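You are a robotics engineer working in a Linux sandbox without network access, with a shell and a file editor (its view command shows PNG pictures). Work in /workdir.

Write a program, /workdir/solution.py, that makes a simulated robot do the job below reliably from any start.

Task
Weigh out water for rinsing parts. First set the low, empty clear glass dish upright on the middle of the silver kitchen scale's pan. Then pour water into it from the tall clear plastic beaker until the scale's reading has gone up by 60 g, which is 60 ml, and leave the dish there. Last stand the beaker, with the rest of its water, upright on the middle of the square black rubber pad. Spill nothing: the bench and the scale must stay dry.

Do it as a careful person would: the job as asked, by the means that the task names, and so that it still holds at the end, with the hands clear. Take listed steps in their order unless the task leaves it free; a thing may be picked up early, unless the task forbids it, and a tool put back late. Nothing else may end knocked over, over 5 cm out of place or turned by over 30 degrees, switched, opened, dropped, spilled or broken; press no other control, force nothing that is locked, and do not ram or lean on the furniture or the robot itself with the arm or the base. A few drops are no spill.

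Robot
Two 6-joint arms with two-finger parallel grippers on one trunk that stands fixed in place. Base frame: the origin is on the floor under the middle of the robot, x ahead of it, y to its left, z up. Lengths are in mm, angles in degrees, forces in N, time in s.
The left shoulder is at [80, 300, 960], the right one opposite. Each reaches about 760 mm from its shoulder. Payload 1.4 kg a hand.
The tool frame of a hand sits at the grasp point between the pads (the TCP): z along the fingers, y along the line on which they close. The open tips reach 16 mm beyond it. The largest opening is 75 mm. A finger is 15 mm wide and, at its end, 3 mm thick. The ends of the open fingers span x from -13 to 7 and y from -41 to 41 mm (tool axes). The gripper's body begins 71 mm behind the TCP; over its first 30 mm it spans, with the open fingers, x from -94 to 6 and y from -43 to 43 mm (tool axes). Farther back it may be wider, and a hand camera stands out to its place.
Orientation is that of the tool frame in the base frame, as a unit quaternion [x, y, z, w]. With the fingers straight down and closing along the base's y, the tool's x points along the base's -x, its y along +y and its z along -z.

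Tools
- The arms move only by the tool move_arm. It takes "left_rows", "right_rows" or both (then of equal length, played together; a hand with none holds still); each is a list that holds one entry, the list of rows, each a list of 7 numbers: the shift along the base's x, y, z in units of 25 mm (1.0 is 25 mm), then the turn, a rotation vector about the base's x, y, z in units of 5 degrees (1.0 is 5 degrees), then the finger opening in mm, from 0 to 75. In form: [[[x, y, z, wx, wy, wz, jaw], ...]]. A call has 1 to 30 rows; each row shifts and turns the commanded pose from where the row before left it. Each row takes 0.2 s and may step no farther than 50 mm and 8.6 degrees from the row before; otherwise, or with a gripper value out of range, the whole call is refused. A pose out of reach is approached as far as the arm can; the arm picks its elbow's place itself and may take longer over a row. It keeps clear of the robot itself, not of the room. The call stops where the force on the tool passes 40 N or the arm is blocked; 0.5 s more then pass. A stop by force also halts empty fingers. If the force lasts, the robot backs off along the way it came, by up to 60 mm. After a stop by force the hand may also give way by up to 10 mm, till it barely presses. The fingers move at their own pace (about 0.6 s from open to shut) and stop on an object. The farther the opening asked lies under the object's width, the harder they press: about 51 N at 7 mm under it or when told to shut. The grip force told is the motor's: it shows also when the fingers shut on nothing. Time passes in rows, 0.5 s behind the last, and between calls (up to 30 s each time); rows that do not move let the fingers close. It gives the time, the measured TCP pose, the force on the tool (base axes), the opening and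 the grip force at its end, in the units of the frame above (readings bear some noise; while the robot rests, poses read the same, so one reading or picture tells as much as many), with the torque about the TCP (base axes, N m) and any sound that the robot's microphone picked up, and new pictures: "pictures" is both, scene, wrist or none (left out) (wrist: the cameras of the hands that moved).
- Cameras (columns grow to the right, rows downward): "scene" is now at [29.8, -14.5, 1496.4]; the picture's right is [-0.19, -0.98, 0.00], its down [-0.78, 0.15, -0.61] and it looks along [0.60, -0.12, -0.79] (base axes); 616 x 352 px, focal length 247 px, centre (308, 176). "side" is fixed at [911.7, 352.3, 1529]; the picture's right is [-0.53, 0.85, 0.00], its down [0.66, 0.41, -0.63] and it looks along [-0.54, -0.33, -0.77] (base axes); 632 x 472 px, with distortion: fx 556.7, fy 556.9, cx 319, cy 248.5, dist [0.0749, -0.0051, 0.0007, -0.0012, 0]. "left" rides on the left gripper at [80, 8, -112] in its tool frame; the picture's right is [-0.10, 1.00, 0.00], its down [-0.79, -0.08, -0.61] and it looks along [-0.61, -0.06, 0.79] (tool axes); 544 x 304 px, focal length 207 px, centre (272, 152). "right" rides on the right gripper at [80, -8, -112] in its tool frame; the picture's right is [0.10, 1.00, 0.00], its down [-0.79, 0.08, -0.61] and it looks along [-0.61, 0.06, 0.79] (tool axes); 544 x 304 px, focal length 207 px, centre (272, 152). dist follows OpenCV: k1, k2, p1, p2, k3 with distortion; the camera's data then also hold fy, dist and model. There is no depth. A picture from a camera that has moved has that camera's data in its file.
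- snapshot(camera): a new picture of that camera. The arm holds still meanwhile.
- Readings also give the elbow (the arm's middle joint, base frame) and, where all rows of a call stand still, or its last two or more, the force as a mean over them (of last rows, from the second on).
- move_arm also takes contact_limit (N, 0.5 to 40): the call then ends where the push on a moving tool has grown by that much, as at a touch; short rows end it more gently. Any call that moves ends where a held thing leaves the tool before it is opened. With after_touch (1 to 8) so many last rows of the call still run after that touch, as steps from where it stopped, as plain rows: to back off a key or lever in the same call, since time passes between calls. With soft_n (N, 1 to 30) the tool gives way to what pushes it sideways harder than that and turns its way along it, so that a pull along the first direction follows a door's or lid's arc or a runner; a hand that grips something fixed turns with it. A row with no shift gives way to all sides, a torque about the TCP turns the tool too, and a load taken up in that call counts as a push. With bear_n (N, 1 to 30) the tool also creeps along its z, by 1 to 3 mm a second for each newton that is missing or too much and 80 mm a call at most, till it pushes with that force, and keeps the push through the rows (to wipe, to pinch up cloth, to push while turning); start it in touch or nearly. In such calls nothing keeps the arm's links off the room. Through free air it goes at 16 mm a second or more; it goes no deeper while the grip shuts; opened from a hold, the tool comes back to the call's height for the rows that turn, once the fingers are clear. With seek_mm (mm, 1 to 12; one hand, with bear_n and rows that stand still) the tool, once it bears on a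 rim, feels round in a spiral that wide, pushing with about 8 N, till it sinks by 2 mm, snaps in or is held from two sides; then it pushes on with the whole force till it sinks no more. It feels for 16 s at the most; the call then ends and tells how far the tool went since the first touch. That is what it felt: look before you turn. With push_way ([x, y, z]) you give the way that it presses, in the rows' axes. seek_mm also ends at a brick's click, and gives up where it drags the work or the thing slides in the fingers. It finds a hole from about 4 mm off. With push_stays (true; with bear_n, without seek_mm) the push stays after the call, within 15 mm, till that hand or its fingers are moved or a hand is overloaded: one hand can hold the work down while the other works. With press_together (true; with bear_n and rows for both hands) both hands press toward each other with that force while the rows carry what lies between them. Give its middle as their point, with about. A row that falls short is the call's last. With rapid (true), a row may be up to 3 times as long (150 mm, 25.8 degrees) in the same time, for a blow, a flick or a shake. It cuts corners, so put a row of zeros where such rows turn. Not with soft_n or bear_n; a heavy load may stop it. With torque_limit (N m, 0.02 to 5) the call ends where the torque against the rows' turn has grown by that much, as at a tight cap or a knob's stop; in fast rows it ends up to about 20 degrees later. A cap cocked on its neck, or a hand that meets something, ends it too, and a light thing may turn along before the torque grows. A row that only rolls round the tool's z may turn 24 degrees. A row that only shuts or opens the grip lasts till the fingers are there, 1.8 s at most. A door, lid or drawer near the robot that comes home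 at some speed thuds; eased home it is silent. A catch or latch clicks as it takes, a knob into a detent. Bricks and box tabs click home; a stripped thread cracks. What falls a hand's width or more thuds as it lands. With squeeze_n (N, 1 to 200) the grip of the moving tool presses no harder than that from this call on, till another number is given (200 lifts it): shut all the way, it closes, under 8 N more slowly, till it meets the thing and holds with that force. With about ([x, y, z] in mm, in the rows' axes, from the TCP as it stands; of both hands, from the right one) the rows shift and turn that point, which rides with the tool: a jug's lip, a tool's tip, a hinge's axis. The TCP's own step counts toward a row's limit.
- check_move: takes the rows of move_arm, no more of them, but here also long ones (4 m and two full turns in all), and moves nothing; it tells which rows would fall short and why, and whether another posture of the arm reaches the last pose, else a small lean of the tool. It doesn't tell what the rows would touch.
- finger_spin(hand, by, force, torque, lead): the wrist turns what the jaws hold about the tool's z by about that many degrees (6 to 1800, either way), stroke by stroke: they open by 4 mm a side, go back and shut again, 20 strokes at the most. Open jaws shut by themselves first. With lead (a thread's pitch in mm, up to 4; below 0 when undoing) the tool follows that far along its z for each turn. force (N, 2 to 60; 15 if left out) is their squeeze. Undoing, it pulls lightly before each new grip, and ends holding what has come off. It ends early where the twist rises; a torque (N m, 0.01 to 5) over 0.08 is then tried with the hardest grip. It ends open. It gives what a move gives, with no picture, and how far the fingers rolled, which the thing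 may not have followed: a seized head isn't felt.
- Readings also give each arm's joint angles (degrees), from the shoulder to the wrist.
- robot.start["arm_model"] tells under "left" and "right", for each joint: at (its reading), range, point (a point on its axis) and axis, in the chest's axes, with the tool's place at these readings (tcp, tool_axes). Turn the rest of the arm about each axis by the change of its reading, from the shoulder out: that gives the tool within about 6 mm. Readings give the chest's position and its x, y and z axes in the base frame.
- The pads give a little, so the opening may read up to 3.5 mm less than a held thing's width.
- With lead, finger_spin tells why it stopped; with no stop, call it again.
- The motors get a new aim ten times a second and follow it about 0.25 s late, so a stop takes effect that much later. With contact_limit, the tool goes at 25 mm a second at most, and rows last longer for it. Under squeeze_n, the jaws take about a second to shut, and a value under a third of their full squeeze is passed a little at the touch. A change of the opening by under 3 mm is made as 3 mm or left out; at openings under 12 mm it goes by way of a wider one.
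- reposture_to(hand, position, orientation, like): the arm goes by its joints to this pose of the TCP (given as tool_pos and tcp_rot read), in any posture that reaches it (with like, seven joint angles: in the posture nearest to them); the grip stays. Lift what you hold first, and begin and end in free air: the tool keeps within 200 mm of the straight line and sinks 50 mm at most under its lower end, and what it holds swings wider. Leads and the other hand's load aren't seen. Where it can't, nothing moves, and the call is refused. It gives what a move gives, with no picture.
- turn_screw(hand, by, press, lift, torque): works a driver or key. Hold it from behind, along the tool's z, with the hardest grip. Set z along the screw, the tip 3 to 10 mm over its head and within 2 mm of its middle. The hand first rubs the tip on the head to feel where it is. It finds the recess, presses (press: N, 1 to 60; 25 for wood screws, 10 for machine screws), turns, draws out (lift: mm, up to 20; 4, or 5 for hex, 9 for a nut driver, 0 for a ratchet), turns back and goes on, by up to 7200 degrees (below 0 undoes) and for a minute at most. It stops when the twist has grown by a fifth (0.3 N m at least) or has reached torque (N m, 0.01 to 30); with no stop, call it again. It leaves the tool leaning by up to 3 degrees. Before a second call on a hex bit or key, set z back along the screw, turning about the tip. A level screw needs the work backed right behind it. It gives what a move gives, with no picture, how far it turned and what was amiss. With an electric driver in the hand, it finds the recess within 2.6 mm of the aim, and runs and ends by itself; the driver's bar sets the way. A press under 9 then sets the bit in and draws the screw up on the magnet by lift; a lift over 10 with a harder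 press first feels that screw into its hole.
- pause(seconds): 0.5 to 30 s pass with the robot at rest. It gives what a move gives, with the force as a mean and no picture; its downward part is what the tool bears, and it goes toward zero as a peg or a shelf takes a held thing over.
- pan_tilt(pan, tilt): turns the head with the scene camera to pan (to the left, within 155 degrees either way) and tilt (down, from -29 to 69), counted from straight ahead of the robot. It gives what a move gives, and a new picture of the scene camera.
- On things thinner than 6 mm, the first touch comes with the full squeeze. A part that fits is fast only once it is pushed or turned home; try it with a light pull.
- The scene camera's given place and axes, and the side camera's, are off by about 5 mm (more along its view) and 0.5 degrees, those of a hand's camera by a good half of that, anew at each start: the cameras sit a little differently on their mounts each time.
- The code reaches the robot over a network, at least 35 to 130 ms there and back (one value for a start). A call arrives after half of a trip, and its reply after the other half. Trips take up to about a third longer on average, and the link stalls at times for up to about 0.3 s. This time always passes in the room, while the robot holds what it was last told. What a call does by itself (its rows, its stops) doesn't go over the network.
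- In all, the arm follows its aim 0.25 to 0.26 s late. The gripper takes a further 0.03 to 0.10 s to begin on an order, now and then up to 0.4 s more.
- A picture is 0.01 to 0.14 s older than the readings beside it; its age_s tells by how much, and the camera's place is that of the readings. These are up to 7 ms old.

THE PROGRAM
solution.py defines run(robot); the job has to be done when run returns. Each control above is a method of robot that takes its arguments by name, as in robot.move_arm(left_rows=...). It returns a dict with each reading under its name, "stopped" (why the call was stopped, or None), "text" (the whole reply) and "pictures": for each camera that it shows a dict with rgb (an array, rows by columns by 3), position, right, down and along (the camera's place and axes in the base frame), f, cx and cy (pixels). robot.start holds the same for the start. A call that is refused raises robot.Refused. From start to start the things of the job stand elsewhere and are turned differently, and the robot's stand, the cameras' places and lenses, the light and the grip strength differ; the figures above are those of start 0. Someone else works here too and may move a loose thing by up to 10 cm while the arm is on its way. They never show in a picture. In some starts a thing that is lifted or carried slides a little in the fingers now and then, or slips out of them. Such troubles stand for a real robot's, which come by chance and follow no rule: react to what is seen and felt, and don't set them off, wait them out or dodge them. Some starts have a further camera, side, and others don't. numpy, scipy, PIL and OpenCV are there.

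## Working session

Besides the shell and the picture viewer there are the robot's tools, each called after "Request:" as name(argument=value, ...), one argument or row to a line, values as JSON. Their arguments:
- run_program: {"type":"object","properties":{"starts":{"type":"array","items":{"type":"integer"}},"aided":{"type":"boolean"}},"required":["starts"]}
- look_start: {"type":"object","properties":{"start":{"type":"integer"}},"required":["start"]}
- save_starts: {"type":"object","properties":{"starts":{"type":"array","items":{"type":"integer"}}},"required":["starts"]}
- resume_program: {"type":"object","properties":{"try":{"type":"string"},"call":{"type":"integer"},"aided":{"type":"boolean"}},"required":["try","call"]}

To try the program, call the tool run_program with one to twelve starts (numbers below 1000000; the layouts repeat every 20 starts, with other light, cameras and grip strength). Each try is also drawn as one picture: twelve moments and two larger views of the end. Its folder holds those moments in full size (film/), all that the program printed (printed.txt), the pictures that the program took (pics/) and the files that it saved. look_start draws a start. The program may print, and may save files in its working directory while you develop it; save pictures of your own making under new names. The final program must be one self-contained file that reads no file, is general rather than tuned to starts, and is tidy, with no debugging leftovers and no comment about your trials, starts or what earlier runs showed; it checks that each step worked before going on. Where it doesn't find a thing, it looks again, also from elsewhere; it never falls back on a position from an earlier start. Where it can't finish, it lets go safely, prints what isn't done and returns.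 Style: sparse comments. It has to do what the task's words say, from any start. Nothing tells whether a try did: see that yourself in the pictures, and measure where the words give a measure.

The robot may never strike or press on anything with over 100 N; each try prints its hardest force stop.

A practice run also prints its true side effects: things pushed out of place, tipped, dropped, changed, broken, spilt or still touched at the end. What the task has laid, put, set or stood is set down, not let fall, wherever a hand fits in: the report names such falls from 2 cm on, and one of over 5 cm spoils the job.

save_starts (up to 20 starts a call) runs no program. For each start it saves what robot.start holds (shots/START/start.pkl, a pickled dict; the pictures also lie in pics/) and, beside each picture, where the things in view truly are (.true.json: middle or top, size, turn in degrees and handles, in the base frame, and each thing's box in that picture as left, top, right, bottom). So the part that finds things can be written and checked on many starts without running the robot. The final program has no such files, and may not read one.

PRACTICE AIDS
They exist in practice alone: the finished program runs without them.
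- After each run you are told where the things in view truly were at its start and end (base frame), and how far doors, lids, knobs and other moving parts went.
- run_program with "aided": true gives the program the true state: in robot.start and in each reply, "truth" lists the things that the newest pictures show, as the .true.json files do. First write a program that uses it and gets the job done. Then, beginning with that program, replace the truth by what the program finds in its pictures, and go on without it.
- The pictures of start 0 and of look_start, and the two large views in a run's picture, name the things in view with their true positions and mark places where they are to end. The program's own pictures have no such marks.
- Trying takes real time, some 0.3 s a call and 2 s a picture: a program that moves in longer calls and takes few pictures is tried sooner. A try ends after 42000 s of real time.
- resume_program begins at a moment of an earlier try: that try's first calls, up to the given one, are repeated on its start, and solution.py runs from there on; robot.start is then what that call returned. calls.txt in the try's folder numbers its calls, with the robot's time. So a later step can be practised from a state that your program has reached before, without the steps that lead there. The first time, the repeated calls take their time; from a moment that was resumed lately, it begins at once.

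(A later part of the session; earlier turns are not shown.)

Request:
run_program(
  starts=[300,301,302,303,304,305,306,307,308,309],
)

```text
start 300: the program ran to its end; ended at 259 s after 221 calls; force stops 0; side effects: none; picture: runs/028_start300/film.png
truly, at the start (base frame, mm): glass rinsing dish middle [640.0, -80.0, 790.0], turned -1.0 degrees; kitchen scale pan top [638.0, 80.0, 778.0], turned -90.0 degrees; plastic water beaker middle [496.0, -227.0, 808.0], turned 3.0 degrees; black rubber pad middle [510.0, -100.0, 760.0], turned 180.0 degrees; steel parts dish middle [590.0, 320.0, 781.0], turned 180.0 degrees; kitchen scale tare button middle [534.0, 25.0, 779.0], slid to -0.0 (shut 0.0, open 2.0); masking tape middle [570.0, 550.0, 772.0], turned 180.0 degrees
truly, at the end (base frame, mm): glass rinsing dish middle [637.0, 77.0, 808.0], turned 5.0 degrees; kitchen scale pan top [638.0, 80.0, 778.0], turned -90.0 degrees; plastic water beaker middle [516.0, -104.0, 809.0], turned 10.0 degrees; black rubber pad middle [510.0, -100.0, 760.0], turned 180.0 degrees; kitchen scale tare button middle [534.0, 25.0, 779.0], slid to -0.0 (shut 0.0, open 2.0); kitchen scale middle [620.0, 80.0, 769.0], turned -90.0 degrees; salmon soldering mat middle [525.0, -448.0, 761.0], turned 180.0 degrees; square processor chip middle [480.0, -525.0, 763.0], turned -172.0 degrees; black memory chip middle [502.0, -504.0, 763.0], turned -149.0 degrees; blue repaired board middle [550.0, -510.0, 764.0], turned -168.0 degrees; cut shield lid middle [590.0, -500.0, 763.0], turned -103.0 degrees; steel parts dish middle [590.0, 320.0, 781.0], turned 180.0 degrees; red precision screwdriver middle [697.0, -475.0, 819.0], turned 180.0 degrees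; top bench drawer middle [629.0, 121.0, 646.0], slid to 0.0 (shut 0.0, open 340.0); blue precision screwdriver middle [697.0, -503.0, 819.0], turned 180.0 degrees; yellow oil bottle cap middle [584.0, -668.0, 828.0], turned 180.0 degrees
truly, parts that move: kitchen scale tare button slides from 0 (shut) to 2 (open) mm: -0 at the start, -0 to -0 on the way, -0 at the end; top bench drawer slides from 0 (shut) to 340 (open) mm: 0 at the start, 0 to 0 on the way, 0 at the end; soldering heat knob turns from 0 (shut) to 90 (open) degrees: 0 at the start, 0 to 0 on the way, 0 at the end; desk fan speed dial turns from 0 (shut) to 120 (open) degrees: 0 at the start, 0 to 0 on the way, 0 at the end; middle bench drawer slides from 0 (shut) to 340 (open) mm: 0 at the start, 0 to 0 on the way, 0 at the end; desk fan vanes turns from 0 (shut) to 180 (open) degrees: -0 at the start, -0 to -0 on the way, -0 at the end; shallow bench drawer slides from 0 (shut) to 340 (open) mm: 0 at the start, 0 to 0 on the way, 0 at the end
Done: the reading went up by 62 g.

start 301: the program ran to its end; ended at 702 s after 365 calls; force stops 0; side effects: water beaker tipped; spilled 47 ml or g; water beaker was dropped, not set down; something was spilt; picture: runs/028_start301/film.png
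truly, at the start (base frame, mm): glass rinsing dish middle [623.0, -22.0, 790.0], turned 177.0 degrees; kitchen scale pan top [588.0, 130.0, 778.0], turned -90.0 degrees; plastic water beaker middle [428.0, -225.0, 808.0], turned -150.0 degrees; black rubber pad middle [460.0, -50.0, 760.0], turned 180.0 degrees; steel parts dish middle [540.0, 370.0, 781.0], turned 180.0 degrees; kitchen scale tare button middle [484.0, 75.0, 779.0], slid to -0.0 (shut 0.0, open 2.0); kitchen scale middle [570.0, 130.0, 769.0], turned -90.0 degrees
truly, at the end (base frame, mm): glass rinsing dish middle [590.0, 131.0, 808.0], turned -180.0 degrees; kitchen scale pan top [588.0, 130.0, 778.0], turned -90.0 degrees; plastic water beaker middle [514.0, 188.0, 809.0], turned 175.0 degrees; black rubber pad middle [460.0, -50.0, 760.0], turned 180.0 degrees; square processor chip middle [430.0, -475.0, 763.0], turned -172.0 degrees; salmon soldering mat middle [475.0, -398.0, 761.0], turned 180.0 degrees; blue repaired board middle [500.0, -460.0, 764.0], turned -168.0 degrees; steel parts dish middle [540.0, 370.0, 781.0], turned 180.0 degrees; yellow oil bottle cap middle [534.0, -618.0, 828.0], turned 180.0 degrees; red precision screwdriver middle [647.0, -425.0, 819.0], turned 180.0 degrees; blue precision screwdriver middle [647.0, -453.0, 819.0], turned 180.0 degrees; yellow precision screwdriver middle [647.0, -481.0, 819.0], turned 180.0 degrees; masking tape middle [520.0, 600.0, 772.0], turned 180.0 degrees; yellow oil bottle middle [534.0, -618.0, 786.0], turned 180.0 degrees; black driver stand middle [645.0, -450.0, 781.0], turned 180.0 degrees; glue bottle cap middle [631.0, -595.0, 824.0], turned 180.0 degrees
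truly, parts that move: kitchen scale tare button slides from 0 (shut) to 2 (open) mm: -0 at the start, -0 to -0 on the way, -0 at the end; shallow bench drawer slides from 0 (shut) to 340 (open) mm: 0 at the start, 0 to 0 on the way, 0 at the end; soldering heat knob turns from 0 (shut) to 90 (open) degrees: 0 at the start, 0 to 0 on the way, 0 at the end; top bench drawer slides from 0 (shut) to 340 (open) mm: 0 at the start, 0 to 0 on the way, 0 at the end; desk fan speed dial turns from 0 (shut) to 120 (open) degrees: 0 at the start, 0 to 0 on the way, 0 at the end; desk fan vanes turns from 0 (shut) to 180 (open) degrees: -0 at the start, -0 to -0 on the way, -0 at the end; left mouse button slides from 0 (shut) to 1 (open) mm: -0 at the start, -0 to -0 on the way, -0 at the end; middle bench drawer slides from 0 (shut) to 340 (open) mm: 0 at the start, 0 to 0 on the way, 0 at the end
Looking again, since the left arm stopped: stopped in row 1 (left hand): the held thing left the tool; the commanded pose is now the measured one.
Looking again, since the beaker can't be found standing on the bench.
Looking again, since the beaker can't be found standing on the bench.
Looking again, since the scale or the pad has moved.
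Looking again, since the scale or the pad has moved.
Looking again, since the beaker can't be found standing on the bench.
Looking again, since the beaker can't be found standing on the bench.
Looking again, since the left arm stopped: stopped in row 8 (left hand): the held thing left the tool; the commanded pose is now the measured one.
Looking again, since the beaker can't be found standing on the bench.
Looking again, since the beaker can't be found standing on the bench.
Giving up, since too many things went wrong.
Not done: the beaker is not on the middle of the pad.

start 302: the program ran to its end; ended at 365 s after 293 calls; force stops 0; side effects: none; picture: runs/028_start302/film.png
truly, at the start (base frame, mm): glass rinsing dish middle [676.0, -130.0, 790.0], turned 90.0 degrees; kitchen scale pan top [638.0, 80.0, 778.0], turned -90.0 degrees; plastic water beaker middle [543.0, -278.0, 808.0], turned -135.0 degrees; black rubber pad middle [499.0, -116.0, 760.0], turned -171.0 degrees; steel parts dish middle [590.0, 320.0, 781.0], turned 180.0 degrees; salmon soldering mat middle [525.0, -448.0, 761.0], turned 180.0 degrees; square processor chip middle [480.0, -525.0, 763.0], turned -172.0 degrees; kitchen scale tare button middle [534.0, 25.0, 779.0], slid to -0.0 (shut 0.0, open 2.0); masking tape middle [570.0, 550.0, 772.0], turned 180.0 degrees; blue repaired board middle [550.0, -510.0, 764.0], turned -168.0 degrees
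truly, at the end (base frame, mm): glass rinsing dish middle [635.0, 77.0, 808.0], turned 114.0 degrees; kitchen scale pan top [638.0, 80.0, 778.0], turned -90.0 degrees; plastic water beaker middle [498.0, -112.0, 809.0], turned -95.0 degrees; black rubber pad middle [499.0, -116.0, 760.0], turned -171.0 degrees; kitchen scale tare button middle [534.0, 25.0, 779.0], slid to -0.0 (shut 0.0, open 2.0); kitchen scale middle [620.0, 80.0, 769.0], turned -90.0 degrees; salmon soldering mat middle [525.0, -448.0, 761.0], turned 180.0 degrees; square processor chip middle [480.0, -525.0, 763.0], turned -172.0 degrees; blue repaired board middle [550.0, -510.0, 764.0], turned -168.0 degrees; cut shield lid middle [590.0, -500.0, 763.0], turned -103.0 degrees; red precision screwdriver middle [697.0, -475.0, 819.0], turned 180.0 degrees; blue precision screwdriver middle [697.0, -503.0, 819.0], turned 180.0 degrees; blue soldering iron middle [805.0, -2.0, 794.0], turned 180.0 degrees; yellow oil bottle cap middle [584.0, -668.0, 828.0], turned 180.0 degrees; top bench drawer middle [629.0, 121.0, 646.0], slid to 0.0 (shut 0.0, open 340.0); steel parts dish middle [597.0, 320.0, 781.0], turned -170.0 degrees
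truly, parts that move: kitchen scale tare button slides from 0 (shut) to 2 (open) mm: -0 at the start, -0 to -0 on the way, -0 at the end; top bench drawer slides from 0 (shut) to 340 (open) mm: 0 at the start, 0 to 0 on the way, 0 at the end; soldering heat knob turns from 0 (shut) to 90 (open) degrees: 0 at the start, 0 to 0 on the way, 0 at the end; curing start key slides from 0 (shut) to 2 (open) mm: -0 at the start, -0 to -0 on the way, -0 at the end; desk fan speed dial turns from 0 (shut) to 120 (open) degrees: 0 at the start, 0 to 0 on the way, 0 at the end; middle bench drawer slides from 0 (shut) to 340 (open) mm: 0 at the start, 0 to 0 on the way, 0 at the end; desk fan vanes turns from 0 (shut) to 180 (open) degrees: -0 at the start, -0 to -0 on the way, -0 at the end; shallow bench drawer slides from 0 (shut) to 340 (open) mm: 0 at the start, 0 to 0 on the way, 0 at the end
Looking again, since the right arm stopped: stopped in row 9 (right hand): the held thing left the tool; the commanded pose is now the measured one.
Done: the reading went up by 62 g.

start 303: the program ran to its end; ended at 231 s after 192 calls; force stops 0; side effects: none; picture: runs/028_start303/film.png
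truly, at the start (base frame, mm): glass rinsing dish middle [675.0, -37.0, 790.0], turned 72.0 degrees; kitchen scale pan top [638.0, 130.0, 778.0], turned -90.0 degrees; plastic water beaker middle [483.0, -185.0, 808.0], turned -21.0 degrees; black rubber pad middle [510.0, -50.0, 760.0], turned 180.0 degrees; steel parts dish middle [590.0, 370.0, 781.0], turned 180.0 degrees; kitchen scale tare button middle [534.0, 75.0, 779.0], slid to -0.0 (shut 0.0, open 2.0); salmon soldering mat middle [525.0, -398.0, 761.0], turned 180.0 degrees; kitchen scale middle [620.0, 130.0, 769.0], turned -90.0 degrees; square processor chip middle [480.0, -475.0, 763.0], turned -172.0 degrees
truly, at the end (base frame, mm): glass rinsing dish middle [642.0, 128.0, 808.0], turned 57.0 degrees; kitchen scale pan top [638.0, 130.0, 778.0], turned -90.0 degrees; plastic water beaker middle [510.0, -48.0, 809.0], turned -11.0 degrees; black rubber pad middle [510.0, -50.0, 760.0], turned 180.0 degrees; kitchen scale tare button middle [534.0, 75.0, 779.0], slid to -0.0 (shut 0.0, open 2.0); kitchen scale middle [620.0, 130.0, 769.0], turned -90.0 degrees; square processor chip middle [480.0, -475.0, 763.0], turned -172.0 degrees; salmon soldering mat middle [525.0, -398.0, 761.0], turned 180.0 degrees; blue repaired board middle [550.0, -460.0, 764.0], turned -168.0 degrees; cut shield lid middle [590.0, -450.0, 763.0], turned -103.0 degrees; yellow oil bottle cap middle [584.0, -618.0, 828.0], turned 180.0 degrees; red precision screwdriver middle [697.0, -425.0, 819.0], turned 180.0 degrees; blue precision screwdriver middle [697.0, -453.0, 819.0], turned 180.0 degrees; yellow precision screwdriver middle [697.0, -481.0, 819.0], turned 180.0 degrees; yellow oil bottle middle [584.0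, -618.0, 786.0], turned 180.0 degrees; small shield plate middle [549.0, -624.0, 760.0], turned 180.0 degrees
truly, parts that move: kitchen scale tare button slides from 0 (shut) to 2 (open) mm: -0 at the start, -0 to -0 on the way, -0 at the end; soldering heat knob turns from 0 (shut) to 90 (open) degrees: 0 at the start, 0 to 0 on the way, 0 at the end; top bench drawer slides from 0 (shut) to 340 (open) mm: 0 at the start, 0 to 0 on the way, 0 at the end; desk fan speed dial turns from 0 (shut) to 120 (open) degrees: 0 at the start, 0 to 0 on the way, 0 at the end; desk fan vanes turns from 0 (shut) to 180 (open) degrees: -0 at the start, -0 to -0 on the way, -0 at the end; shallow bench drawer slides from 0 (shut) to 340 (open) mm: 0 at the start, 0 to 0 on the way, 0 at the end; middle bench drawer slides from 0 (shut) to 340 (open) mm: 0 at the start, 0 to 0 on the way, 0 at the end
Done: the reading went up by 61 g.

start 304: the program ran to its end; ended at 293 s after 227 calls; force stops 0; side effects: none; picture: runs/028_start304/film.png
truly, at the start (base frame, mm): glass rinsing dish middle [640.0, -92.0, 790.0], turned -20.0 degrees; kitchen scale pan top [588.0, 80.0, 778.0], turned -90.0 degrees; plastic water beaker middle [416.0, -242.0, 808.0], turned 104.0 degrees; black rubber pad middle [460.0, -100.0, 760.0], turned 180.0 degrees; steel parts dish middle [540.0, 320.0, 781.0], turned 180.0 degrees; kitchen scale tare button middle [484.0, 25.0, 779.0], slid to -0.0 (shut 0.0, open 2.0); masking tape middle [520.0, 550.0, 772.0], turned 180.0 degrees; kitchen scale middle [570.0, 80.0, 769.0], turned -90.0 degrees; salmon soldering mat middle [475.0, -448.0, 761.0], turned 180.0 degrees
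truly, at the end (base frame, mm): glass rinsing dish middle [592.0, 83.0, 808.0], turned -6.0 degrees; kitchen scale pan top [588.0, 80.0, 778.0], turned -90.0 degrees; plastic water beaker middle [458.0, -100.0, 809.0], turned 126.0 degrees; black rubber pad middle [460.0, -100.0, 760.0], turned 180.0 degrees; kitchen scale tare button middle [484.0, 25.0, 779.0], slid to -0.0 (shut 0.0, open 2.0); kitchen scale middle [570.0, 80.0, 769.0], turned -90.0 degrees; salmon soldering mat middle [475.0, -448.0, 761.0], turned 180.0 degrees; square processor chip middle [430.0, -525.0, 763.0], turned -172.0 degrees; blue repaired board middle [500.0, -510.0, 764.0], turned -168.0 degrees; cut shield lid middle [540.0, -500.0, 763.0], turned -103.0 degrees; red precision screwdriver middle [647.0, -475.0, 819.0], turned 180.0 degrees; blue precision screwdriver middle [647.0, -503.0, 819.0], turned 180.0 degrees; yellow precision screwdriver middle [647.0, -531.0, 819.0], turned 180.0 degrees; yellow oil bottle cap middle [534.0, -668.0, 828.0], turned 180.0 degrees; steel parts dish middle [540.0, 320.0, 781.0], turned 180.0 degrees; top bench drawer middle [579.0, 121.0, 646.0], slid to 0.0 (shut 0.0, open 340.0)
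truly, parts that move: kitchen scale tare button slides from 0 (shut) to 2 (open) mm: -0 at the start, -0 to -0 on the way, -0 at the end; soldering heat knob turns from 0 (shut) to 90 (open) degrees: 0 at the start, 0 to 0 on the way, 0 at the end; top bench drawer slides from 0 (shut) to 340 (open) mm: 0 at the start, 0 to 0 on the way, 0 at the end; middle bench drawer slides from 0 (shut) to 340 (open) mm: 0 at the start, 0 to 0 on the way, 0 at the end; desk fan speed dial turns from 0 (shut) to 120 (open) degrees: 0 at the start, 0 to 0 on the way, 0 at the end; desk fan vanes turns from 0 (shut) to 180 (open) degrees: -0 at the start, -0 to -0 on the way, -0 at the end; shallow bench drawer slides from 0 (shut) to 340 (open) mm: 0 at the start, 0 to 0 on the way, 0 at the end
Done: the reading went up by 59 g.

start 305: the program ran to its end; ended at 221 s after 178 calls; force stops 0; side effects: none; picture: runs/028_start305/film.png
truly, at the start (base frame, mm): glass rinsing dish middle [677.0, -53.0, 790.0], turned -97.0 degrees; kitchen scale pan top [638.0, 130.0, 778.0], turned -90.0 degrees; plastic water beaker middle [575.0, -199.0, 808.0], turned -85.0 degrees; black rubber pad middle [498.0, -52.0, 760.0], turned -179.0 degrees; steel parts dish middle [590.0, 370.0, 781.0], turned 180.0 degrees; kitchen scale tare button middle [534.0, 75.0, 779.0], slid to -0.0 (shut 0.0, open 2.0); salmon soldering mat middle [525.0, -398.0, 761.0], turned 180.0 degrees; kitchen scale middle [620.0, 130.0, 769.0], turned -90.0 degrees
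truly, at the end (base frame, mm): glass rinsing dish middle [634.0, 134.0, 808.0], turned -121.0 degrees; kitchen scale pan top [638.0, 130.0, 778.0], turned -90.0 degrees; plastic water beaker middle [497.0, -52.0, 809.0], turned -80.0 degrees; black rubber pad middle [498.0, -52.0, 760.0], turned -179.0 degrees; kitchen scale tare button middle [534.0, 75.0, 779.0], slid to -0.0 (shut 0.0, open 2.0); kitchen scale middle [620.0, 130.0, 769.0], turned -90.0 degrees; salmon soldering mat middle [525.0, -398.0, 761.0], turned 180.0 degrees; blue repaired board middle [550.0, -460.0, 764.0], turned -168.0 degrees; yellow oil bottle cap middle [584.0, -618.0, 828.0], turned 180.0 degrees; red precision screwdriver middle [697.0, -425.0, 819.0], turned 180.0 degrees; blue precision screwdriver middle [697.0, -453.0, 819.0], turned 180.0 degrees; yellow precision screwdriver middle [697.0, -481.0, 819.0], turned 180.0 degrees; yellow oil bottle middle [584.0, -618.0, 786.0], turned 180.0 degrees; top bench drawer middle [629.0, 171.0, 646.0], slid to 0.0 (shut 0.0, open 340.0); blue soldering iron middle [805.0, 48.0, 794.0], turned 180.0 degrees; steel parts dish middle [590.0, 370.0, 781.0], turned 180.0 degrees
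truly, parts that move: kitchen scale tare button slides from 0 (shut) to 2 (open) mm: -0 at the start, -0 to -0 on the way, -0 at the end; top bench drawer slides from 0 (shut) to 340 (open) mm: 0 at the start, 0 to 0 on the way, 0 at the end; soldering heat knob turns from 0 (shut) to 90 (open) degrees: 0 at the start, 0 to 0 on the way, 0 at the end; left mouse button slides from 0 (shut) to 1 (open) mm: -0 at the start, -0 to -0 on the way, -0 at the end; desk fan speed dial turns from 0 (shut) to 120 (open) degrees: 0 at the start, 0 to 0 on the way, 0 at the end; desk fan vanes turns from 0 (shut) to 180 (open) degrees: -0 at the start, -0 to -0 on the way, -0 at the end; shallow bench drawer slides from 0 (shut) to 340 (open) mm: 0 at the start, 0 to 0 on the way, 0 at the end; middle bench drawer slides from 0 (shut) to 340 (open) mm: 0 at the start, 0 to 0 on the way, 0 at the end
Done: the reading went up by 60 g.

start 306: the program ran to its end; ended at 245 s after 199 calls; force stops 0; side effects: none; picture: runs/028_start306/film.png
truly, at the start (base frame, mm): glass rinsing dish middle [663.0, -77.0, 790.0], turned 169.0 degrees; kitchen scale pan top [638.0, 130.0, 778.0], turned -90.0 degrees; plastic water beaker middle [500.0, -230.0, 808.0], turned -62.0 degrees; black rubber pad middle [506.0, -63.0, 760.0], turned -91.0 degrees; steel parts dish middle [590.0, 370.0, 781.0], turned 180.0 degrees; kitchen scale tare button middle [534.0, 75.0, 779.0], slid to -0.0 (shut 0.0, open 2.0); salmon soldering mat middle [525.0, -398.0, 761.0], turned 180.0 degrees; kitchen scale middle [620.0, 130.0, 769.0], turned -90.0 degrees; square processor chip middle [480.0, -475.0, 763.0], turned -172.0 degrees
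truly, at the end (base frame, mm): glass rinsing dish middle [636.0, 130.0, 808.0], turned 164.0 degrees; kitchen scale pan top [638.0, 130.0, 778.0], turned -90.0 degrees; plastic water beaker middle [504.0, -61.0, 809.0], turned -51.0 degrees; black rubber pad middle [506.0, -63.0, 760.0], turned -91.0 degrees; kitchen scale tare button middle [534.0, 75.0, 779.0], slid to -0.0 (shut 0.0, open 2.0); kitchen scale middle [620.0, 130.0, 769.0], turned -90.0 degrees; square processor chip middle [480.0, -475.0, 763.0], turned -172.0 degrees; salmon soldering mat middle [525.0, -398.0, 761.0], turned 180.0 degrees; blue repaired board middle [550.0, -460.0, 764.0], turned -168.0 degrees; cut shield lid middle [590.0, -450.0, 763.0], turned -103.0 degrees; yellow oil bottle cap middle [584.0, -618.0, 828.0], turned 180.0 degrees; red precision screwdriver middle [697.0, -425.0, 819.0], turned 180.0 degrees; blue precision screwdriver middle [697.0, -453.0, 819.0], turned 180.0 degrees; yellow precision screwdriver middle [697.0, -481.0, 819.0], turned 180.0 degrees; yellow oil bottle middle [584.0, -618.0, 786.0], turned 180.0 degrees; small shield plate middle [549.0, -624.0, 760.0], turned 180.0 degrees
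truly, parts that move: kitchen scale tare button slides from 0 (shut) to 2 (open) mm: -0 at the start, -0 to -0 on the way, -0 at the end; soldering heat knob turns from 0 (shut) to 90 (open) degrees: 0 at the start, 0 to 0 on the way, 0 at the end; top bench drawer slides from 0 (shut) to 340 (open) mm: 0 at the start, 0 to 0 on the way, 0 at the end; desk fan speed dial turns from 0 (shut) to 120 (open) degrees: 0 at the start, 0 to 0 on the way, 0 at the end; desk fan vanes turns from 0 (shut) to 180 (open) degrees: -0 at the start, -0 to -0 on the way, -0 at the end; shallow bench drawer slides from 0 (shut) to 340 (open) mm: 0 at the start, 0 to 0 on the way, 0 at the end; middle bench drawer slides from 0 (shut) to 340 (open) mm: 0 at the start, 0 to 0 on the way, 0 at the end
Done: the reading went up by 61 g.

start 307: the program ran to its end; ended at 226 s after 188 calls; force stops 0; side effects: none; picture: runs/028_start307/film.png
truly, at the start (base frame, mm): glass rinsing dish middle [678.0, 3.0, 790.0], turned 96.0 degrees; kitchen scale pan top [638.0, 180.0, 778.0], turned -90.0 degrees; plastic water beaker middle [547.0, -123.0, 808.0], turned -118.0 degrees; black rubber pad middle [510.0, 0.0, 760.0], turned 180.0 degrees; kitchen scale tare button middle [534.0, 125.0, 779.0], slid to -0.0 (shut 0.0, open 2.0); salmon soldering mat middle [525.0, -348.0, 761.0], turned 180.0 degrees; square processor chip middle [480.0, -425.0, 763.0], turned -172.0 degrees
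truly, at the end (base frame, mm): glass rinsing dish middle [641.0, 179.0, 808.0], turned 78.0 degrees; kitchen scale pan top [638.0, 180.0, 778.0], turned -90.0 degrees; plastic water beaker middle [509.0, -1.0, 809.0], turned -111.0 degrees; black rubber pad middle [510.0, 0.0, 760.0], turned 180.0 degrees; kitchen scale tare button middle [534.0, 125.0, 779.0], slid to -0.0 (shut 0.0, open 2.0); kitchen scale middle [620.0, 180.0, 769.0], turned -90.0 degrees; square processor chip middle [480.0, -425.0, 763.0], turned -172.0 degrees; salmon soldering mat middle [525.0, -348.0, 761.0], turned 180.0 degrees; blue repaired board middle [550.0, -410.0, 764.0], turned -168.0 degrees; yellow oil bottle cap middle [584.0, -568.0, 828.0], turned 180.0 degrees; yellow oil bottle middle [584.0, -568.0, 786.0], turned 180.0 degrees; amber flux bottle cap middle [599.0, -618.0, 820.0], turned 180.0 degrees; black computer mouse middle [423.0, -674.0, 777.0], turned 158.0 degrees; blue precision screwdriver middle [697.0, -403.0, 819.0], turned 180.0 degrees; yellow precision screwdriver middle [697.0, -431.0, 819.0], turned 180.0 degrees; red precision screwdriver middle [697.0, -375.0, 819.0], turned 180.0 degrees
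truly, parts that move: kitchen scale tare button slides from 0 (shut) to 2 (open) mm: -0 at the start, -0 to -0 on the way, -0 at the end; left mouse button slides from 0 (shut) to 1 (open) mm: -0 at the start, -0 to -0 on the way, -0 at the end; top bench drawer slides from 0 (shut) to 340 (open) mm: 0 at the start, 0 to 0 on the way, 0 at the end; soldering heat knob turns from 0 (shut) to 90 (open) degrees: 0 at the start, 0 to 0 on the way, 0 at the end; desk fan speed dial turns from 0 (shut) to 120 (open) degrees: 0 at the start, 0 to 0 on the way, 0 at the end; desk fan vanes turns from 0 (shut) to 180 (open) degrees: -0 at the start, -0 to -0 on the way, -0 at the end; shallow bench drawer slides from 0 (shut) to 340 (open) mm: 0 at the start, 0 to 0 on the way, 0 at the end; middle bench drawer slides from 0 (shut) to 340 (open) mm: 0 at the start, 0 to 0 on the way, 0 at the end
Done: the reading went up by 61 g.

start 308: the program ran to its end; ended at 234 s after 191 calls; force stops 0; side effects: none; picture: runs/028_start308/film.png
truly, at the start (base frame, mm): glass rinsing dish middle [686.0, -64.0, 790.0], turned -82.0 degrees; kitchen scale pan top [638.0, 130.0, 778.0], turned -90.0 degrees; plastic water beaker middle [484.0, -195.0, 808.0], turned -97.0 degrees; black rubber pad middle [510.0, -50.0, 760.0], turned 180.0 degrees; square processor chip middle [480.0, -475.0, 763.0], turned -172.0 degrees; black memory chip middle [502.0, -454.0, 763.0], turned -149.0 degrees; steel parts dish middle [590.0, 370.0, 781.0], turned 180.0 degrees; patterned cloth scrap middle [399.0, -720.0, 760.0], its own corners [[475.0, -706.0, 760.0], [364.0, -651.0, 760.0], [323.0, -734.0, 760.0], [435.0, -788.0, 760.0]], 100% lying open;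 salmon soldering mat middle [525.0, -398.0, 761.0], turned 180.0 degrees; black computer mouse middle [423.0, -724.0, 777.0], turned 158.0 degrees; phone screen middle [116.0, -750.0, 767.0], turned to -0.0 degrees (shut 0.0, open 115.0); blue repaired board middle [550.0, -460.0, 764.0], turned -168.0 degrees; left mouse button middle [451.0, -721.0, 781.0], slid to -0.0 (shut 0.0, open 1.0); black smartphone middle [116.0, -750.0, 763.0], turned 172.0 degrees; kitchen scale tare button middle [534.0, 75.0, 779.0], slid to -0.0 (shut 0.0, open 2.0); right mouse button middle [440.0, -749.0, 780.0], slid to -0.0 (shut 0.0, open 1.0)
truly, at the end (base frame, mm): glass rinsing dish middle [636.0, 134.0, 808.0], turned -91.0 degrees; kitchen scale pan top [638.0, 130.0, 778.0], turned -90.0 degrees; plastic water beaker middle [513.0, -52.0, 809.0], turned -86.0 degrees; black rubber pad middle [510.0, -50.0, 760.0], turned 180.0 degrees; kitchen scale tare button middle [534.0, 75.0, 779.0], slid to -0.0 (shut 0.0, open 2.0); kitchen scale middle [620.0, 130.0, 769.0], turned -90.0 degrees; square processor chip middle [480.0, -475.0, 763.0], turned -172.0 degrees; black memory chip middle [502.0, -454.0, 763.0], turned -149.0 degrees; salmon soldering mat middle [525.0, -398.0, 761.0], turned 180.0 degrees; blue repaired board middle [550.0, -460.0, 764.0], turned -168.0 degrees; cut shield lid middle [590.0, -450.0, 763.0], turned -103.0 degrees; yellow oil bottle cap middle [584.0, -618.0, 828.0], turned 180.0 degrees; red precision screwdriver middle [697.0, -425.0, 819.0], turned 180.0 degrees; blue precision screwdriver middle [697.0, -453.0, 819.0], turned 180.0 degrees; yellow precision screwdriver middle [697.0, -481.0, 819.0], turned 180.0 degrees; yellow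 oil bottle middle [584.0, -618.0, 786.0], turned 180.0 degrees
truly, parts that move: phone screen turns from 0 (shut) to 115 (open) degrees: -0 at the start, -0 to -0 on the way, -0 at the end; left mouse button slides from 0 (shut) to 1 (open) mm: -0 at the start, -0 to -0 on the way, -0 at the end; kitchen scale tare button slides from 0 (shut) to 2 (open) mm: -0 at the start, -0 to -0 on the way, -0 at the end; right mouse button slides from 0 (shut) to 1 (open) mm: -0 at the start, -0 to -0 on the way, -0 at the end; soldering heat knob turns from 0 (shut) to 90 (open) degrees: 0 at the start, 0 to 0 on the way, 0 at the end; top bench drawer slides from 0 (shut) to 340 (open) mm: 0 at the start, 0 to 0 on the way, 0 at the end; desk fan speed dial turns from 0 (shut) to 120 (open) degrees: 0 at the start, 0 to 0 on the way, 0 at the end; shallow bench drawer slides from 0 (shut) to 340 (open) mm: 0 at the start, 0 to 0 on the way, 0 at the end
Done: the reading went up by 61 g.

start 309: the program ran to its end; ended at 502 s after 349 calls; force stops 0; side effects: none; picture: runs/028_start309/film.png
truly, at the start (base frame, mm): glass rinsing dish middle [675.0, -31.0, 790.0], turned -103.0 degrees; kitchen scale pan top [638.0, 130.0, 778.0], turned -90.0 degrees; plastic water beaker middle [528.0, -217.0, 808.0], turned 18.0 degrees; black rubber pad middle [510.0, -50.0, 760.0], turned 180.0 degrees; kitchen scale tare button middle [534.0, 75.0, 779.0], slid to -0.0 (shut 0.0, open 2.0); salmon soldering mat middle [525.0, -398.0, 761.0], turned 180.0 degrees; black memory chip middle [502.0, -454.0, 763.0], turned -149.0 degrees
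truly, at the end (base frame, mm): glass rinsing dish middle [638.0, 131.0, 808.0], turned -121.0 degrees; kitchen scale pan top [638.0, 130.0, 778.0], turned -90.0 degrees; plastic water beaker middle [517.0, -55.0, 809.0], turned 90.0 degrees; black rubber pad middle [510.0, -50.0, 760.0], turned 180.0 degrees; kitchen scale tare button middle [534.0, 75.0, 779.0], slid to -0.0 (shut 0.0, open 2.0); kitchen scale middle [620.0, 130.0, 769.0], turned -90.0 degrees; square processor chip middle [480.0, -475.0, 763.0], turned -172.0 degrees; black memory chip middle [502.0, -454.0, 763.0], turned -149.0 degrees; salmon soldering mat middle [525.0, -398.0, 761.0], turned 180.0 degrees; blue repaired board middle [550.0, -460.0, 764.0], turned -168.0 degrees; cut shield lid middle [590.0, -450.0, 763.0], turned -103.0 degrees; yellow oil bottle cap middle [584.0, -618.0, 828.0], turned 180.0 degrees; red precision screwdriver middle [697.0, -425.0, 819.0], turned 180.0 degrees; blue precision screwdriver middle [697.0, -453.0, 819.0], turned 180.0 degrees; yellow oil bottle middle [584.0, -618.0, 786.0], turned 180.0 degrees; small shield plate middle [549.0, -624.0, 760.0], turned 180.0 degrees
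truly, parts that move: kitchen scale tare button slides from 0 (shut) to 2 (open) mm: -0 at the start, -0 to -0 on the way, -0 at the end; soldering heat knob turns from 0 (shut) to 90 (open) degrees: 0 at the start, 0 to 0 on the way, 0 at the end; top bench drawer slides from 0 (shut) to 340 (open) mm: 0 at the start, 0 to 0 on the way, 0 at the end; desk fan speed dial turns from 0 (shut) to 120 (open) degrees: 0 at the start, 0 to 0 on the way, 0 at the end; desk fan vanes turns from 0 (shut) to 180 (open) degrees: -0 at the start, -0 to -0 on the way, -0 at the end; shallow bench drawer slides from 0 (shut) to 340 (open) mm: 0 at the start, 0 to 0 on the way, 0 at the end; middle bench drawer slides from 0 (shut) to 340 (open) mm: 0 at the start, 0 to 0 on the way, 0 at the end
Looking again, since the left arm stopped: stopped in row 1 (left hand): the held thing left the tool; the commanded pose is now the measured one.
Looking again, since the left arm stopped: stopped in row 6 (left hand): the held thing left the tool; the commanded pose is now the measured one.
Looking again, since the dish has moved.
Done: the reading went up by 59 g.
```

```bash
cd /workdir && ls runs/028_start301 && wc -l runs/028_start301/calls.txt && cut -c1-220 runs/028_start301/calls.txt | sed -n 1,260p | awk '{print}' | tail -n 140 | cut -c1-160
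```

```text
calls.txt
film
film.png
pics
printed.txt
solution.py
365 runs/028_start301/calls.txt
121 162.8 s snapshot
122 164.2 s pause
123 164.4 s snapshot
124 165.8 s move_arm
125 165.9 s snapshot
126 167.9 s move_arm
127 168.7 s move_arm
128 169.6 s move_arm
129 170.5 s move_arm
130 171.4 s move_arm
131 173.8 s move_arm
132 175.1 s pause
133 175.2 s snapshot
134 176.6 s pause
135 176.7 s snapshot
136 177.9 s move_arm
137 178.1 s snapshot
138 179.9 s move_arm
139 180.7 s move_arm
140 181.5 s move_arm
141 182.4 s move_arm
142 183.2 s move_arm
143 185.1 s move_arm
144 186.3 s pause
145 186.4 s snapshot
146 187.8 s pause
147 188.0 s snapshot
148 189.2 s move_arm
149 189.3 s snapshot
150 191.1 s move_arm
151 191.9 s move_arm
152 192.8 s move_arm
153 193.7 s move_arm
154 194.6 s move_arm
155 196.4 s move_arm
156 197.6 s pause
157 197.8 s snapshot
158 199.2 s pause
159 199.3 s snapshot
160 203.1 s move_arm
161 204.3 s pause
162 204.5 s snapshot
163 205.9 s pause
164 206.0 s snapshot
165 207.4 s move_arm
166 213.3 s move_arm
167 215.0 s move_arm
168 215.8 s move_arm
169 216.0 s snapshot
170 218.7 s move_arm
171 218.9 s snapshot
172 221.6 s move_arm
173 221.8 s snapshot
174 224.5 s move_arm
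175 224.7 s snapshot
176 227.4 s move_arm
177 227.5 s snapshot
178 229.5 s move_arm
179 229.6 s snapshot
180 233.2 s move_arm
181 234.1 s move_arm
182 234.9 s move_arm
183 235.1 s snapshot
184 237.2 s move_arm
185 238.3 s move_arm
186 239.7 s move_arm
187 241.8 s move_arm
188 243.6 s move_arm
189 246.3 s move_arm
190 246.4 s snapshot
191 248.0 s move_arm
192 248.2 s snapshot
193 251.4 s move_arm
194 253.5 s move_arm
195 253.6 s snapshot
196 255.8 s move_arm
197 256.7 s move_arm
198 257.5 s move_arm
199 257.7 s snapshot
200 260.7 s move_arm
201 261.6 s move_arm
202 261.7 s snapshot
203 265.0 s move_arm
204 265.1 s snapshot
205 268.1 s move_arm
206 268.2 s snapshot
207 270.1 s move_arm
208 270.3 s snapshot
209 272.1 s move_arm
210 272.2 s snapshot
211 274.4 s move_arm
212 275.9 s move_arm
213 276.8 s move_arm
214 280.2 s move_arm
215 281.3 s pan_tilt
216 284.4 s move_arm
217 284.5 s snapshot
218 291.6 s move_arm
219 291.7 s snapshot
220 295.7 s move_arm
221 298.6 s move_arm
222 298.7 s snapshot
223 304.7 s move_arm
224 304.9 s snapshot
225 311.1 s move_arm
226 311.2 s snapshot
227 318.4 s move_arm
228 318.5 s snapshot
229 324.4 s move_arm
230 324.5 s snapshot
231 330.2 s move_arm
232 330.3 s snapshot
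233 336.6 s move_arm
234 336.7 s snapshot
235 339.4 s move_arm
236 340.5 s pan_tilt
237 343.8 s move_arm
238 343.9 s snapshot
239 350.9 s move_arm
240 351.0 s snapshot
241 355.1 s move_arm
242 358.0 s move_arm
243 358.1 s snapshot
244 363.2 s move_arm
245 365.5 s move_arm
246 365.6 s snapshot
247 370.9 s move_arm
248 373.6 s move_arm
249 373.7 s snapshot
250 378.8 s move_arm
251 378.9 s snapshot
252 384.2 s move_arm
253 384.3 s snapshot
254 389.6 s move_arm
255 389.8 s snapshot
256 397.0 s move_arm
257 399.4 s move_arm
258 399.5 s snapshot
259 402.2 s move_arm
260 403.4 s pan_tilt
```

View /workdir/runs/028_start301/film.png

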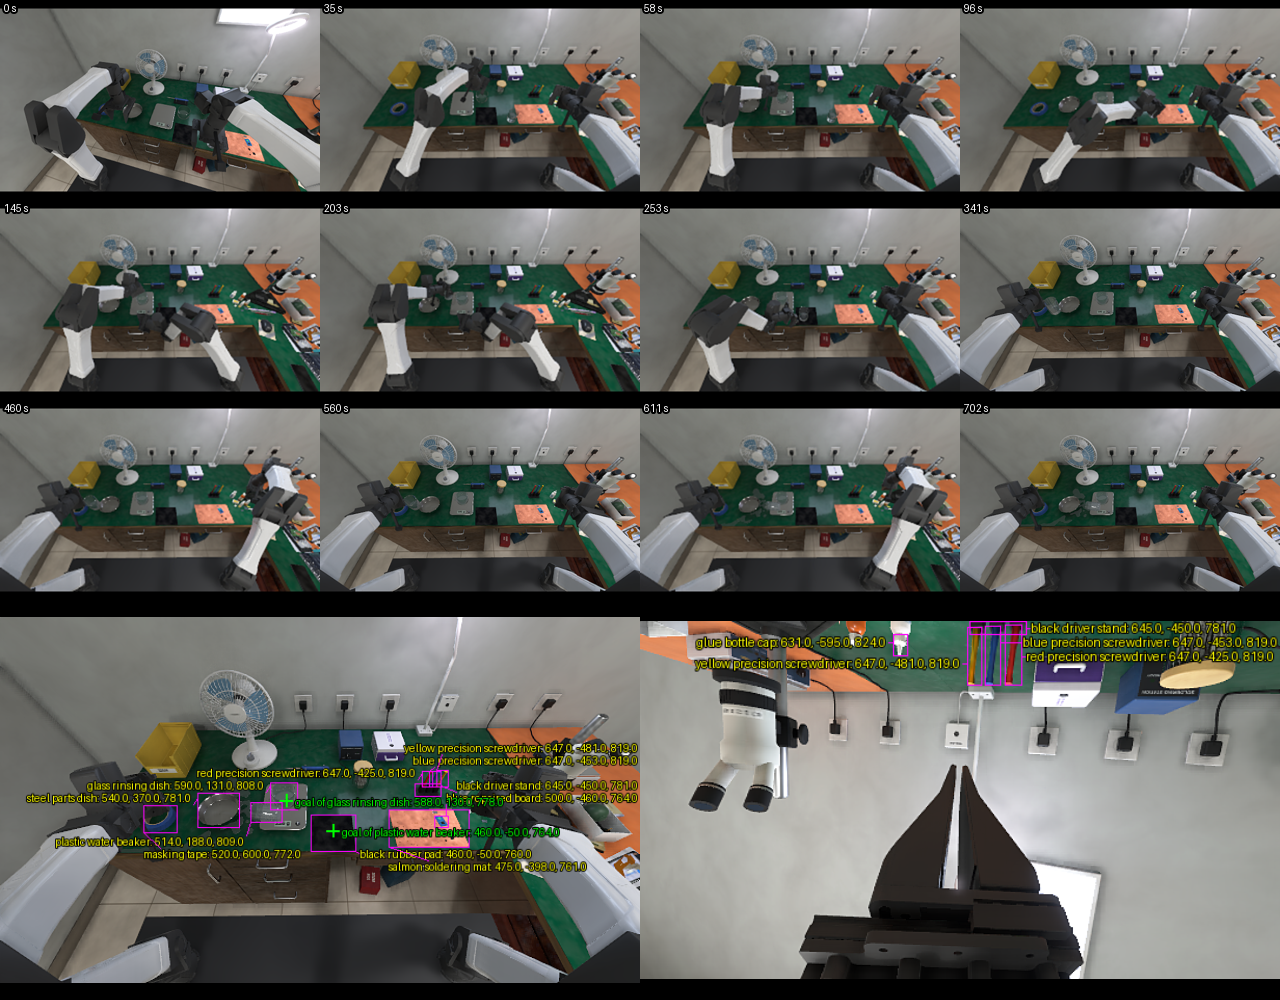

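```bash
cd /workdir && cat pv.py; ls runs/028_start301/pics | grep png | tr '\n' ' '; cat runs/028_start301/pics/050_left.json 2>/dev/null | head -c 600
```

```text
# pv.py run ncols scale tag[:i] ... -> v/a.png
import sys,pickle,cv2,numpy as np
st,log=pickle.load(open(sys.argv[1]+'/log.pkl','rb')); nc=int(sys.argv[2]); sc=float(sys.argv[3]); ims=[]
pics=[(i+1,t,n,p) for i,(t,_,_,r) in enumerate(log) for n,p in r.get('pictures',{}).items()]
for a in sys.argv[4:]:
    crop=None
    if '@' in a: a,c=a.split('@'); crop=list(map(int,c.split(',')))
    for i,t,n,p in pics:
        if a==t or a==str(i):
            im=cv2.cvtColor(p['rgb'],cv2.COLOR_RGB2BGR); k=sc
            if n in('left','right'): im=im[::-1,::-1]
            if crop: im=im[crop[1]:crop[3],crop[0]:crop[2]]; k=sc*544/im.shape[1]
            im=cv2.resize(im,None,fx=k,fy=k,interpolation=cv2.INTER_CUBIC); cv2.putText(im,f'{i} {t} {n}',(5,15),0,0.5,(0,255,255),1); ims.append(im)
h=max(i.shape[0] for i in ims); w=max(i.shape[1] for i in ims)
ims=[np.pad(i,((0,h-i.shape[0]),(0,w-i.shape[1]),(0,0))) for i in ims]
while len(ims)%nc: ims.append(ims[0]*0)
cv2.imwrite('v/a.png',np.vstack([np.hstack(ims[i:i+nc]) for i in range(0,len(ims),nc)]))
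000_left.png 000_right.png 000_scene.png 000_side.png 002_left.png 005_right.png 006_scene.png 008_left.png 010_left.png 015_right.png 017_right.png 020_right.png 024_left.png 027_left.png 031_left.png 038_left.png 040_left.png 043_left.png 045_left.png 047_left.png 054_left.png 063_left.png 066_left.png 070_left.png 074_left.png 079_left.png 081_left.png 085_left.png 088_left.png 091_left.png 093_left.png 095_left.png 098_left.png 100_left.png 105_left.png 113_right.png 115_right.png 119_right.png 121_right.png 123_left.png 130_right.png 132_right.png 135_left.png 144_right.png 146_right.png 148_left.png 157_right.png 159_right.png 161_left.png 170_right.png 172_right.png 174_left.png 183_right.png 185_right.png 189_right.png 191_right.png 197_left.png 199_left.png 201_left.png 203_left.png 206_left.png 208_left.png 212_left.png 220_left.png 222_left.png 226_left.png 230_left.png 233_left.png 235_left.png 238_left.png 240_left.png 242_left.png 247_scene.png 249_left.png 251_left.png 255_right.png 257_right.png 259_right.png 262_right.png 264_right.png 266_right.png 269_right.png 271_scene.png 273_left.png 275_left.png 278_right.png 282_left.png 285_right.png 287_right.png 290_right.png 292_right.png 295_left.png 297_scene.png 299_left.png 301_left.png 303_scene.png 305_left.png 307_left.png 309_scene.png 311_left.png 313_left.png 316_right.png 319_right.png 321_right.png 323_right.png 325_right.png 328_right.png 330_right.png 332_scene.png 334_left.png 336_left.png 339_right.png 341_right.png 344_right.png 346_right.png 348_right.png 350_right.png 352_right.png 355_scene.png 357_left.png 359_left.png 362_scene.png 364_left.png 366_left.png 369_right.png 371_right.png 373_right.png 376_right.png 378_right.png 381_left.png 383_left.png 385_scene.png 387_left.png 389_left.png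 392_right.png 394_right.png 396_right.png 398_right.png 401_right.png 404_left.png 407_right.png 
```

```bash
cd /workdir && cat src/f_*.py
```

```text
SAFE_Z = BENCH + 165.0
LIFT = 36.0
Plan = namedtuple("Plan", "merit arm hold yaw")


def hand_points(opening):
    cube = np.array([87.0, 0, -121]) + np.array(list(itertools.product((-12, 12), (-21, 21), (-12, 12))))
    stalk = np.array([(87.0, 0, -121), (-10.0, 0, -135)])
    return np.vstack([np.linspace(a, b, 4) for hull in [*hand_hulls(opening), cube, stalk]
                      for a, b in itertools.combinations(hull, 2)])


def holds_for(vessel):
    """Poses of the hand in the vessel's frame: the dish is taken by its wall, the beaker from the side."""
    if vessel is DISH:
        return [Pose(np.array([0, side * (DISH.radius - 2.5), DISH.height - 8]), tool_turn(0, pitch))
                for pitch in (50, 56, 42, 61, 33, 22) for side in (1, -1)]
    return [Pose(53.0 * Z, tool_turn(0, 62)), Pose(63.0 * Z, tool_turn(0, 66))]


def hand_for(hold, base, yaw):
    spin = turn(Z * yaw)
    return Pose(base + spin @ hold.p, spin @ hold.R)


def above(pose):
    """A pose at a safe height, drawn back along the hand's heading."""
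    rise = max(SAFE_Z - pose.p[2], 0)
    return shifted(pose, rise * (Z - 0.3 * heading(azimuth(pose.R[:, 2]))))


def look_pose(arm, target, height=SAFE_Z):
    """The steepest view of a point that the arm reaches, with the point clear of the fingers."""
    yaw = arm.bearing(target)
    for pitch in range(15, 65, 5):
        R = tool_turn(yaw, pitch)
        camera = R @ arm.mount.p
        back = (height + camera[2] - target[2]) * np.tan(np.radians(pitch + 17))
        pose = Pose(np.r_[(target - back * heading(yaw) - camera)[:2], height], R)
        if arm.reaches([pose]):
            return pose
    raise Trouble("a thing stands out of the arm's reach")


def looks_green(rgb):
    return (rgb[..., 1] > 1.15 * rgb[..., 0]) & (rgb[..., 1] > 0.92 * rgb[..., 2])


class Bench:
    """What stands where, and how much room that leaves."""

    def __init__(self, survey):
        self.scale = Flat(survey, (220, 170), 20, PAN_TOP - 1, looks_grey, True)
        self.pad = Flat(survey, (153, 153), 4, BENCH + 1, looks_black, False, 3)
        self.mat = Flat(survey, (160, 250), 10, BENCH + 2, looks_salmon, True)
        self.at, self.front, self.clutter_gap = {}, None, None

    @property
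    def pan(self):
        return self.scale.to_world(PAN_MIDDLE) + Z

    def place_for(self, vessel):
        return self.pan if vessel is DISH else self.pad.to_world()

    def resting(self, vessel, points):
        """Poses of a vessel with its foot at these points: upright, or leaning on the scale's edge."""
        outward = (points - self.scale.nearest(points)) * [1, 1, 0]
        gap = np.linalg.norm(outward, axis=-1, keepdims=True)
        on_scale = gap < 1
        sine = (PAN_TOP - BENCH) / (vessel.radius + gap) * (~on_scale & (gap < vessel.radius - 5))
        height = np.where(on_scale, PAN_TOP, BENCH + (self.pad.gap(points) < 0)[..., None] + vessel.radius * sine)
        lean = np.degrees(np.arcsin(sine)) * np.cross(Z, outward) / np.maximum(gap, 1)
        return Pose(points * [1, 1, 0] + height * Z, turn(lean))

    def way_in(self, vessel, hold, base, yaw):
        """From a pose that has the vessel in view to the one that grips it."""
        lean = self.resting(vessel, base).R
        steps = [(55, 48), (0, 38), (0, 0)] if vessel is DISH else [(72, 16), (56, 0), (0, 0)]
        hands = [hand_for(hold, up * Z - back * heading(yaw), yaw) for back, up in steps]
        return [Pose(base + lean @ hand.p, lean @ hand.R) for hand in hands]

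    def map_clutter(self, view):
        """Whatever is neither bare bench nor a known thing counts as an obstacle."""
        for vessel, base in self.at.items():
            view.hide_vessel(vessel, base)
        grid = bench_grid(BENCH)
        pixels = view.project(grid)
        green = looks_green(sample(view.rgb, pixels) + 5)
        self.front = GRID_X[np.argmax(green.mean(1) > 0.3)]
        clutter = ~green & (sample(view.free, pixels) > 0.5) & (grid[..., 0] > self.front + 20)
        for flat in (self.scale, self.pad, self.mat):
            if flat.found:
                clutter &= flat.gap(grid) > 10 + flat.top - BENCH
        clutter = cv2.morphologyEx(clutter.astype(np.uint8), cv2.MORPH_OPEN, np.ones((4, 4)))
        # What stands up from the bench is nearer than it seems.
        clutter |= grid_value(clutter, grid + 0.06 * (grid - view.camera.p))
        self.clutter_gap = CELL * cv2.distanceTransform(1 - clutter, cv2.DIST_L2, 3)

    def room(self, points, moved):
        """The least gap, in mm, between the points and all things but the vessel that is moved."""
        gaps = [points[:, 2] - BENCH, np.maximum(self.scale.gap(points), points[:, 2] - PAN_TOP - 2)]
        for vessel, base in self.at.items():
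            if vessel is not moved:
                gaps.append(np.maximum(np.linalg.norm((points - base)[:, :2], axis=1) - vessel.radius,
                                       points[:, 2] - base[2] - vessel.height))
        # The clutter map is rough, so it only ever weighs against a way and rules none out.
        gaps.append(np.maximum(8.5 + grid_value(self.clutter_gap, points) / 4, points[:, 2] - BENCH - 100))
        return min(gap.min() for gap in gaps)

    def merit(self, arm, vessel, poses, points):
        room = min(self.room(pose.p + points @ pose.R.T, vessel) for pose in poses)
        return min(room, 14, 2 * arm.least_slack(poses)) if room > 3 else room

    def best_yaw(self, arm, vessel, hold, base):
        points, best = hand_points(vessel.opening), (0, None)
        for swerve in (0, 8, -8, 18, -18, 30, -30, 45, -45):
            yaw = arm.bearing(base) + swerve
            poses = self.way_in(vessel, hold, base, yaw)
            merit = self.merit(arm, vessel, [above(poses[0]), *poses], points) - abs(swerve) / 50
            best = max(best, (merit, yaw), key=lambda option: option[0])
            if best[0] > 13:
                break
        return best

    def way(self, arm, vessel, hold, start, end):
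        """Merit and stops (x, y, z, yaw) of a low carry. The beaker goes round the scale's front and its button."""
        y_start, y_end = self.scale.to_local(np.array([start[:3], end[:3]]))[:, 1]
        corners = [self.scale.to_world((-152, y)) for y, line in ((-126, -60), (60, 60))
                   if vessel is BEAKER and (line - y_start) * (y_end - line) > 0]
        corners = [np.r_[corner, arm.bearing(corner)] for corner in (corners if y_start < y_end else corners[::-1])]
        body = np.vstack([circle(vessel.radius, z)[0] for z in (0, vessel.height)])
        points, options = np.vstack([hand_points(vessel.opening), (body - hold.p) @ hold.R]), []
        for lift in (LIFT, 75, 115):
            stops = np.array([start, *corners, end])
            stops[:, 2] = BENCH + lift
            poses = [hand_for(hold, stop[:3], stop[3]) for stop in stops]
            options.append((self.merit(arm, vessel, [poses[0], *along(poses, 25)], points), stops))
            if options[-1][0] > 5:
                break
        return max(options, key=lambda option: option[0])

    def onward(self, arm, vessel, hold, start, end):
        """Merit and stops for carrying a vessel from start (x, y, z, yaw) and setting it down at end."""
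        merit, yaw = self.best_yaw(arm, vessel, hold, end)
        if merit <= 3:
            return merit, None
        way_merit, stops = self.way(arm, vessel, hold, start, np.r_[end, yaw])
        return min(merit, way_merit), stops

    def plan(self, arm, vessel, start, end=None):
        """The best way for an arm to take a vessel at start and, if an end is given, to set it down there."""
        best = None
        for hold in holds_for(vessel):
            merit, yaw = self.best_yaw(arm, vessel, hold, start)
            if end is not None and merit > 7:
                merit = min(merit, self.onward(arm, vessel, hold, np.r_[start, yaw], end)[0])
            if merit > (best.merit if best else 7):
                best = Plan(merit, arm, hold, yaw)
                if merit > 13:
                    break
        return best

    def free_spots(self, vessel):
        """Level places to set a vessel down on for a while."""
        spots = bench_grid(BENCH)[::5, ::5].reshape(-1, 3)
        edge = vessel.radius + 8
        free = (self.clutter_gap[::5, ::5].ravel() > edge + 12) & (spots[:, 0] > self.front + edge + 10)
        for flat in (self.scale, self.pad, self.mat):
            if flat.found:
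                free &= flat.gap(spots) > edge
        spots = np.vstack([spots[free], self.pad.to_world()])
        other = BEAKER if vessel is DISH else DISH
        spots = spots[np.linalg.norm(spots - self.at[other], axis=1) > edge + other.radius + 20]
        return [*spots, self.at[vessel]] if self.scale.gap(self.at[vessel]) > edge else list(spots)
```

```bash
cd /workdir && cat > pp.py <<'P'
# pp.py run ncols scale name... -> v/a.png   (from pics/)
import sys,glob,cv2,numpy as np
run=sys.argv[1]; nc=int(sys.argv[2]); sc=float(sys.argv[3]); ims=[]
for a in sys.argv[4:]:
    for f in sorted(glob.glob(f'{run}/pics/{int(a):03d}_*.png')):
        im=cv2.imread(f); n=f.split('/')[-1][:-4]
        if 'left' in n or 'right' in n: im=im[::-1,::-1]
        k=sc*544/im.shape[1]
        im=cv2.resize(im,None,fx=k,fy=k,interpolation=cv2.INTER_CUBIC); cv2.putText(im,n,(5,15),0,0.5,(0,255,255),1); ims.append(im)
h=max(i.shape[0] for i in ims); w=max(i.shape[1] for i in ims)
ims=[np.pad(i,((0,h-i.shape[0]),(0,w-i.shape[1]),(0,0))) for i in ims]
while len(ims)%nc: ims.append(ims[0]*0)
cv2.imwrite('v/a.png',np.vstack([np.hstack(ims[i:i+nc]) for i in range(0,len(ims),nc)]))
P
python3 pp.py runs/028_start301 3 0.95 197 203 206 208 212 220 222 226 230 233 235 238 240 242 247
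```

```text
(no output)
```

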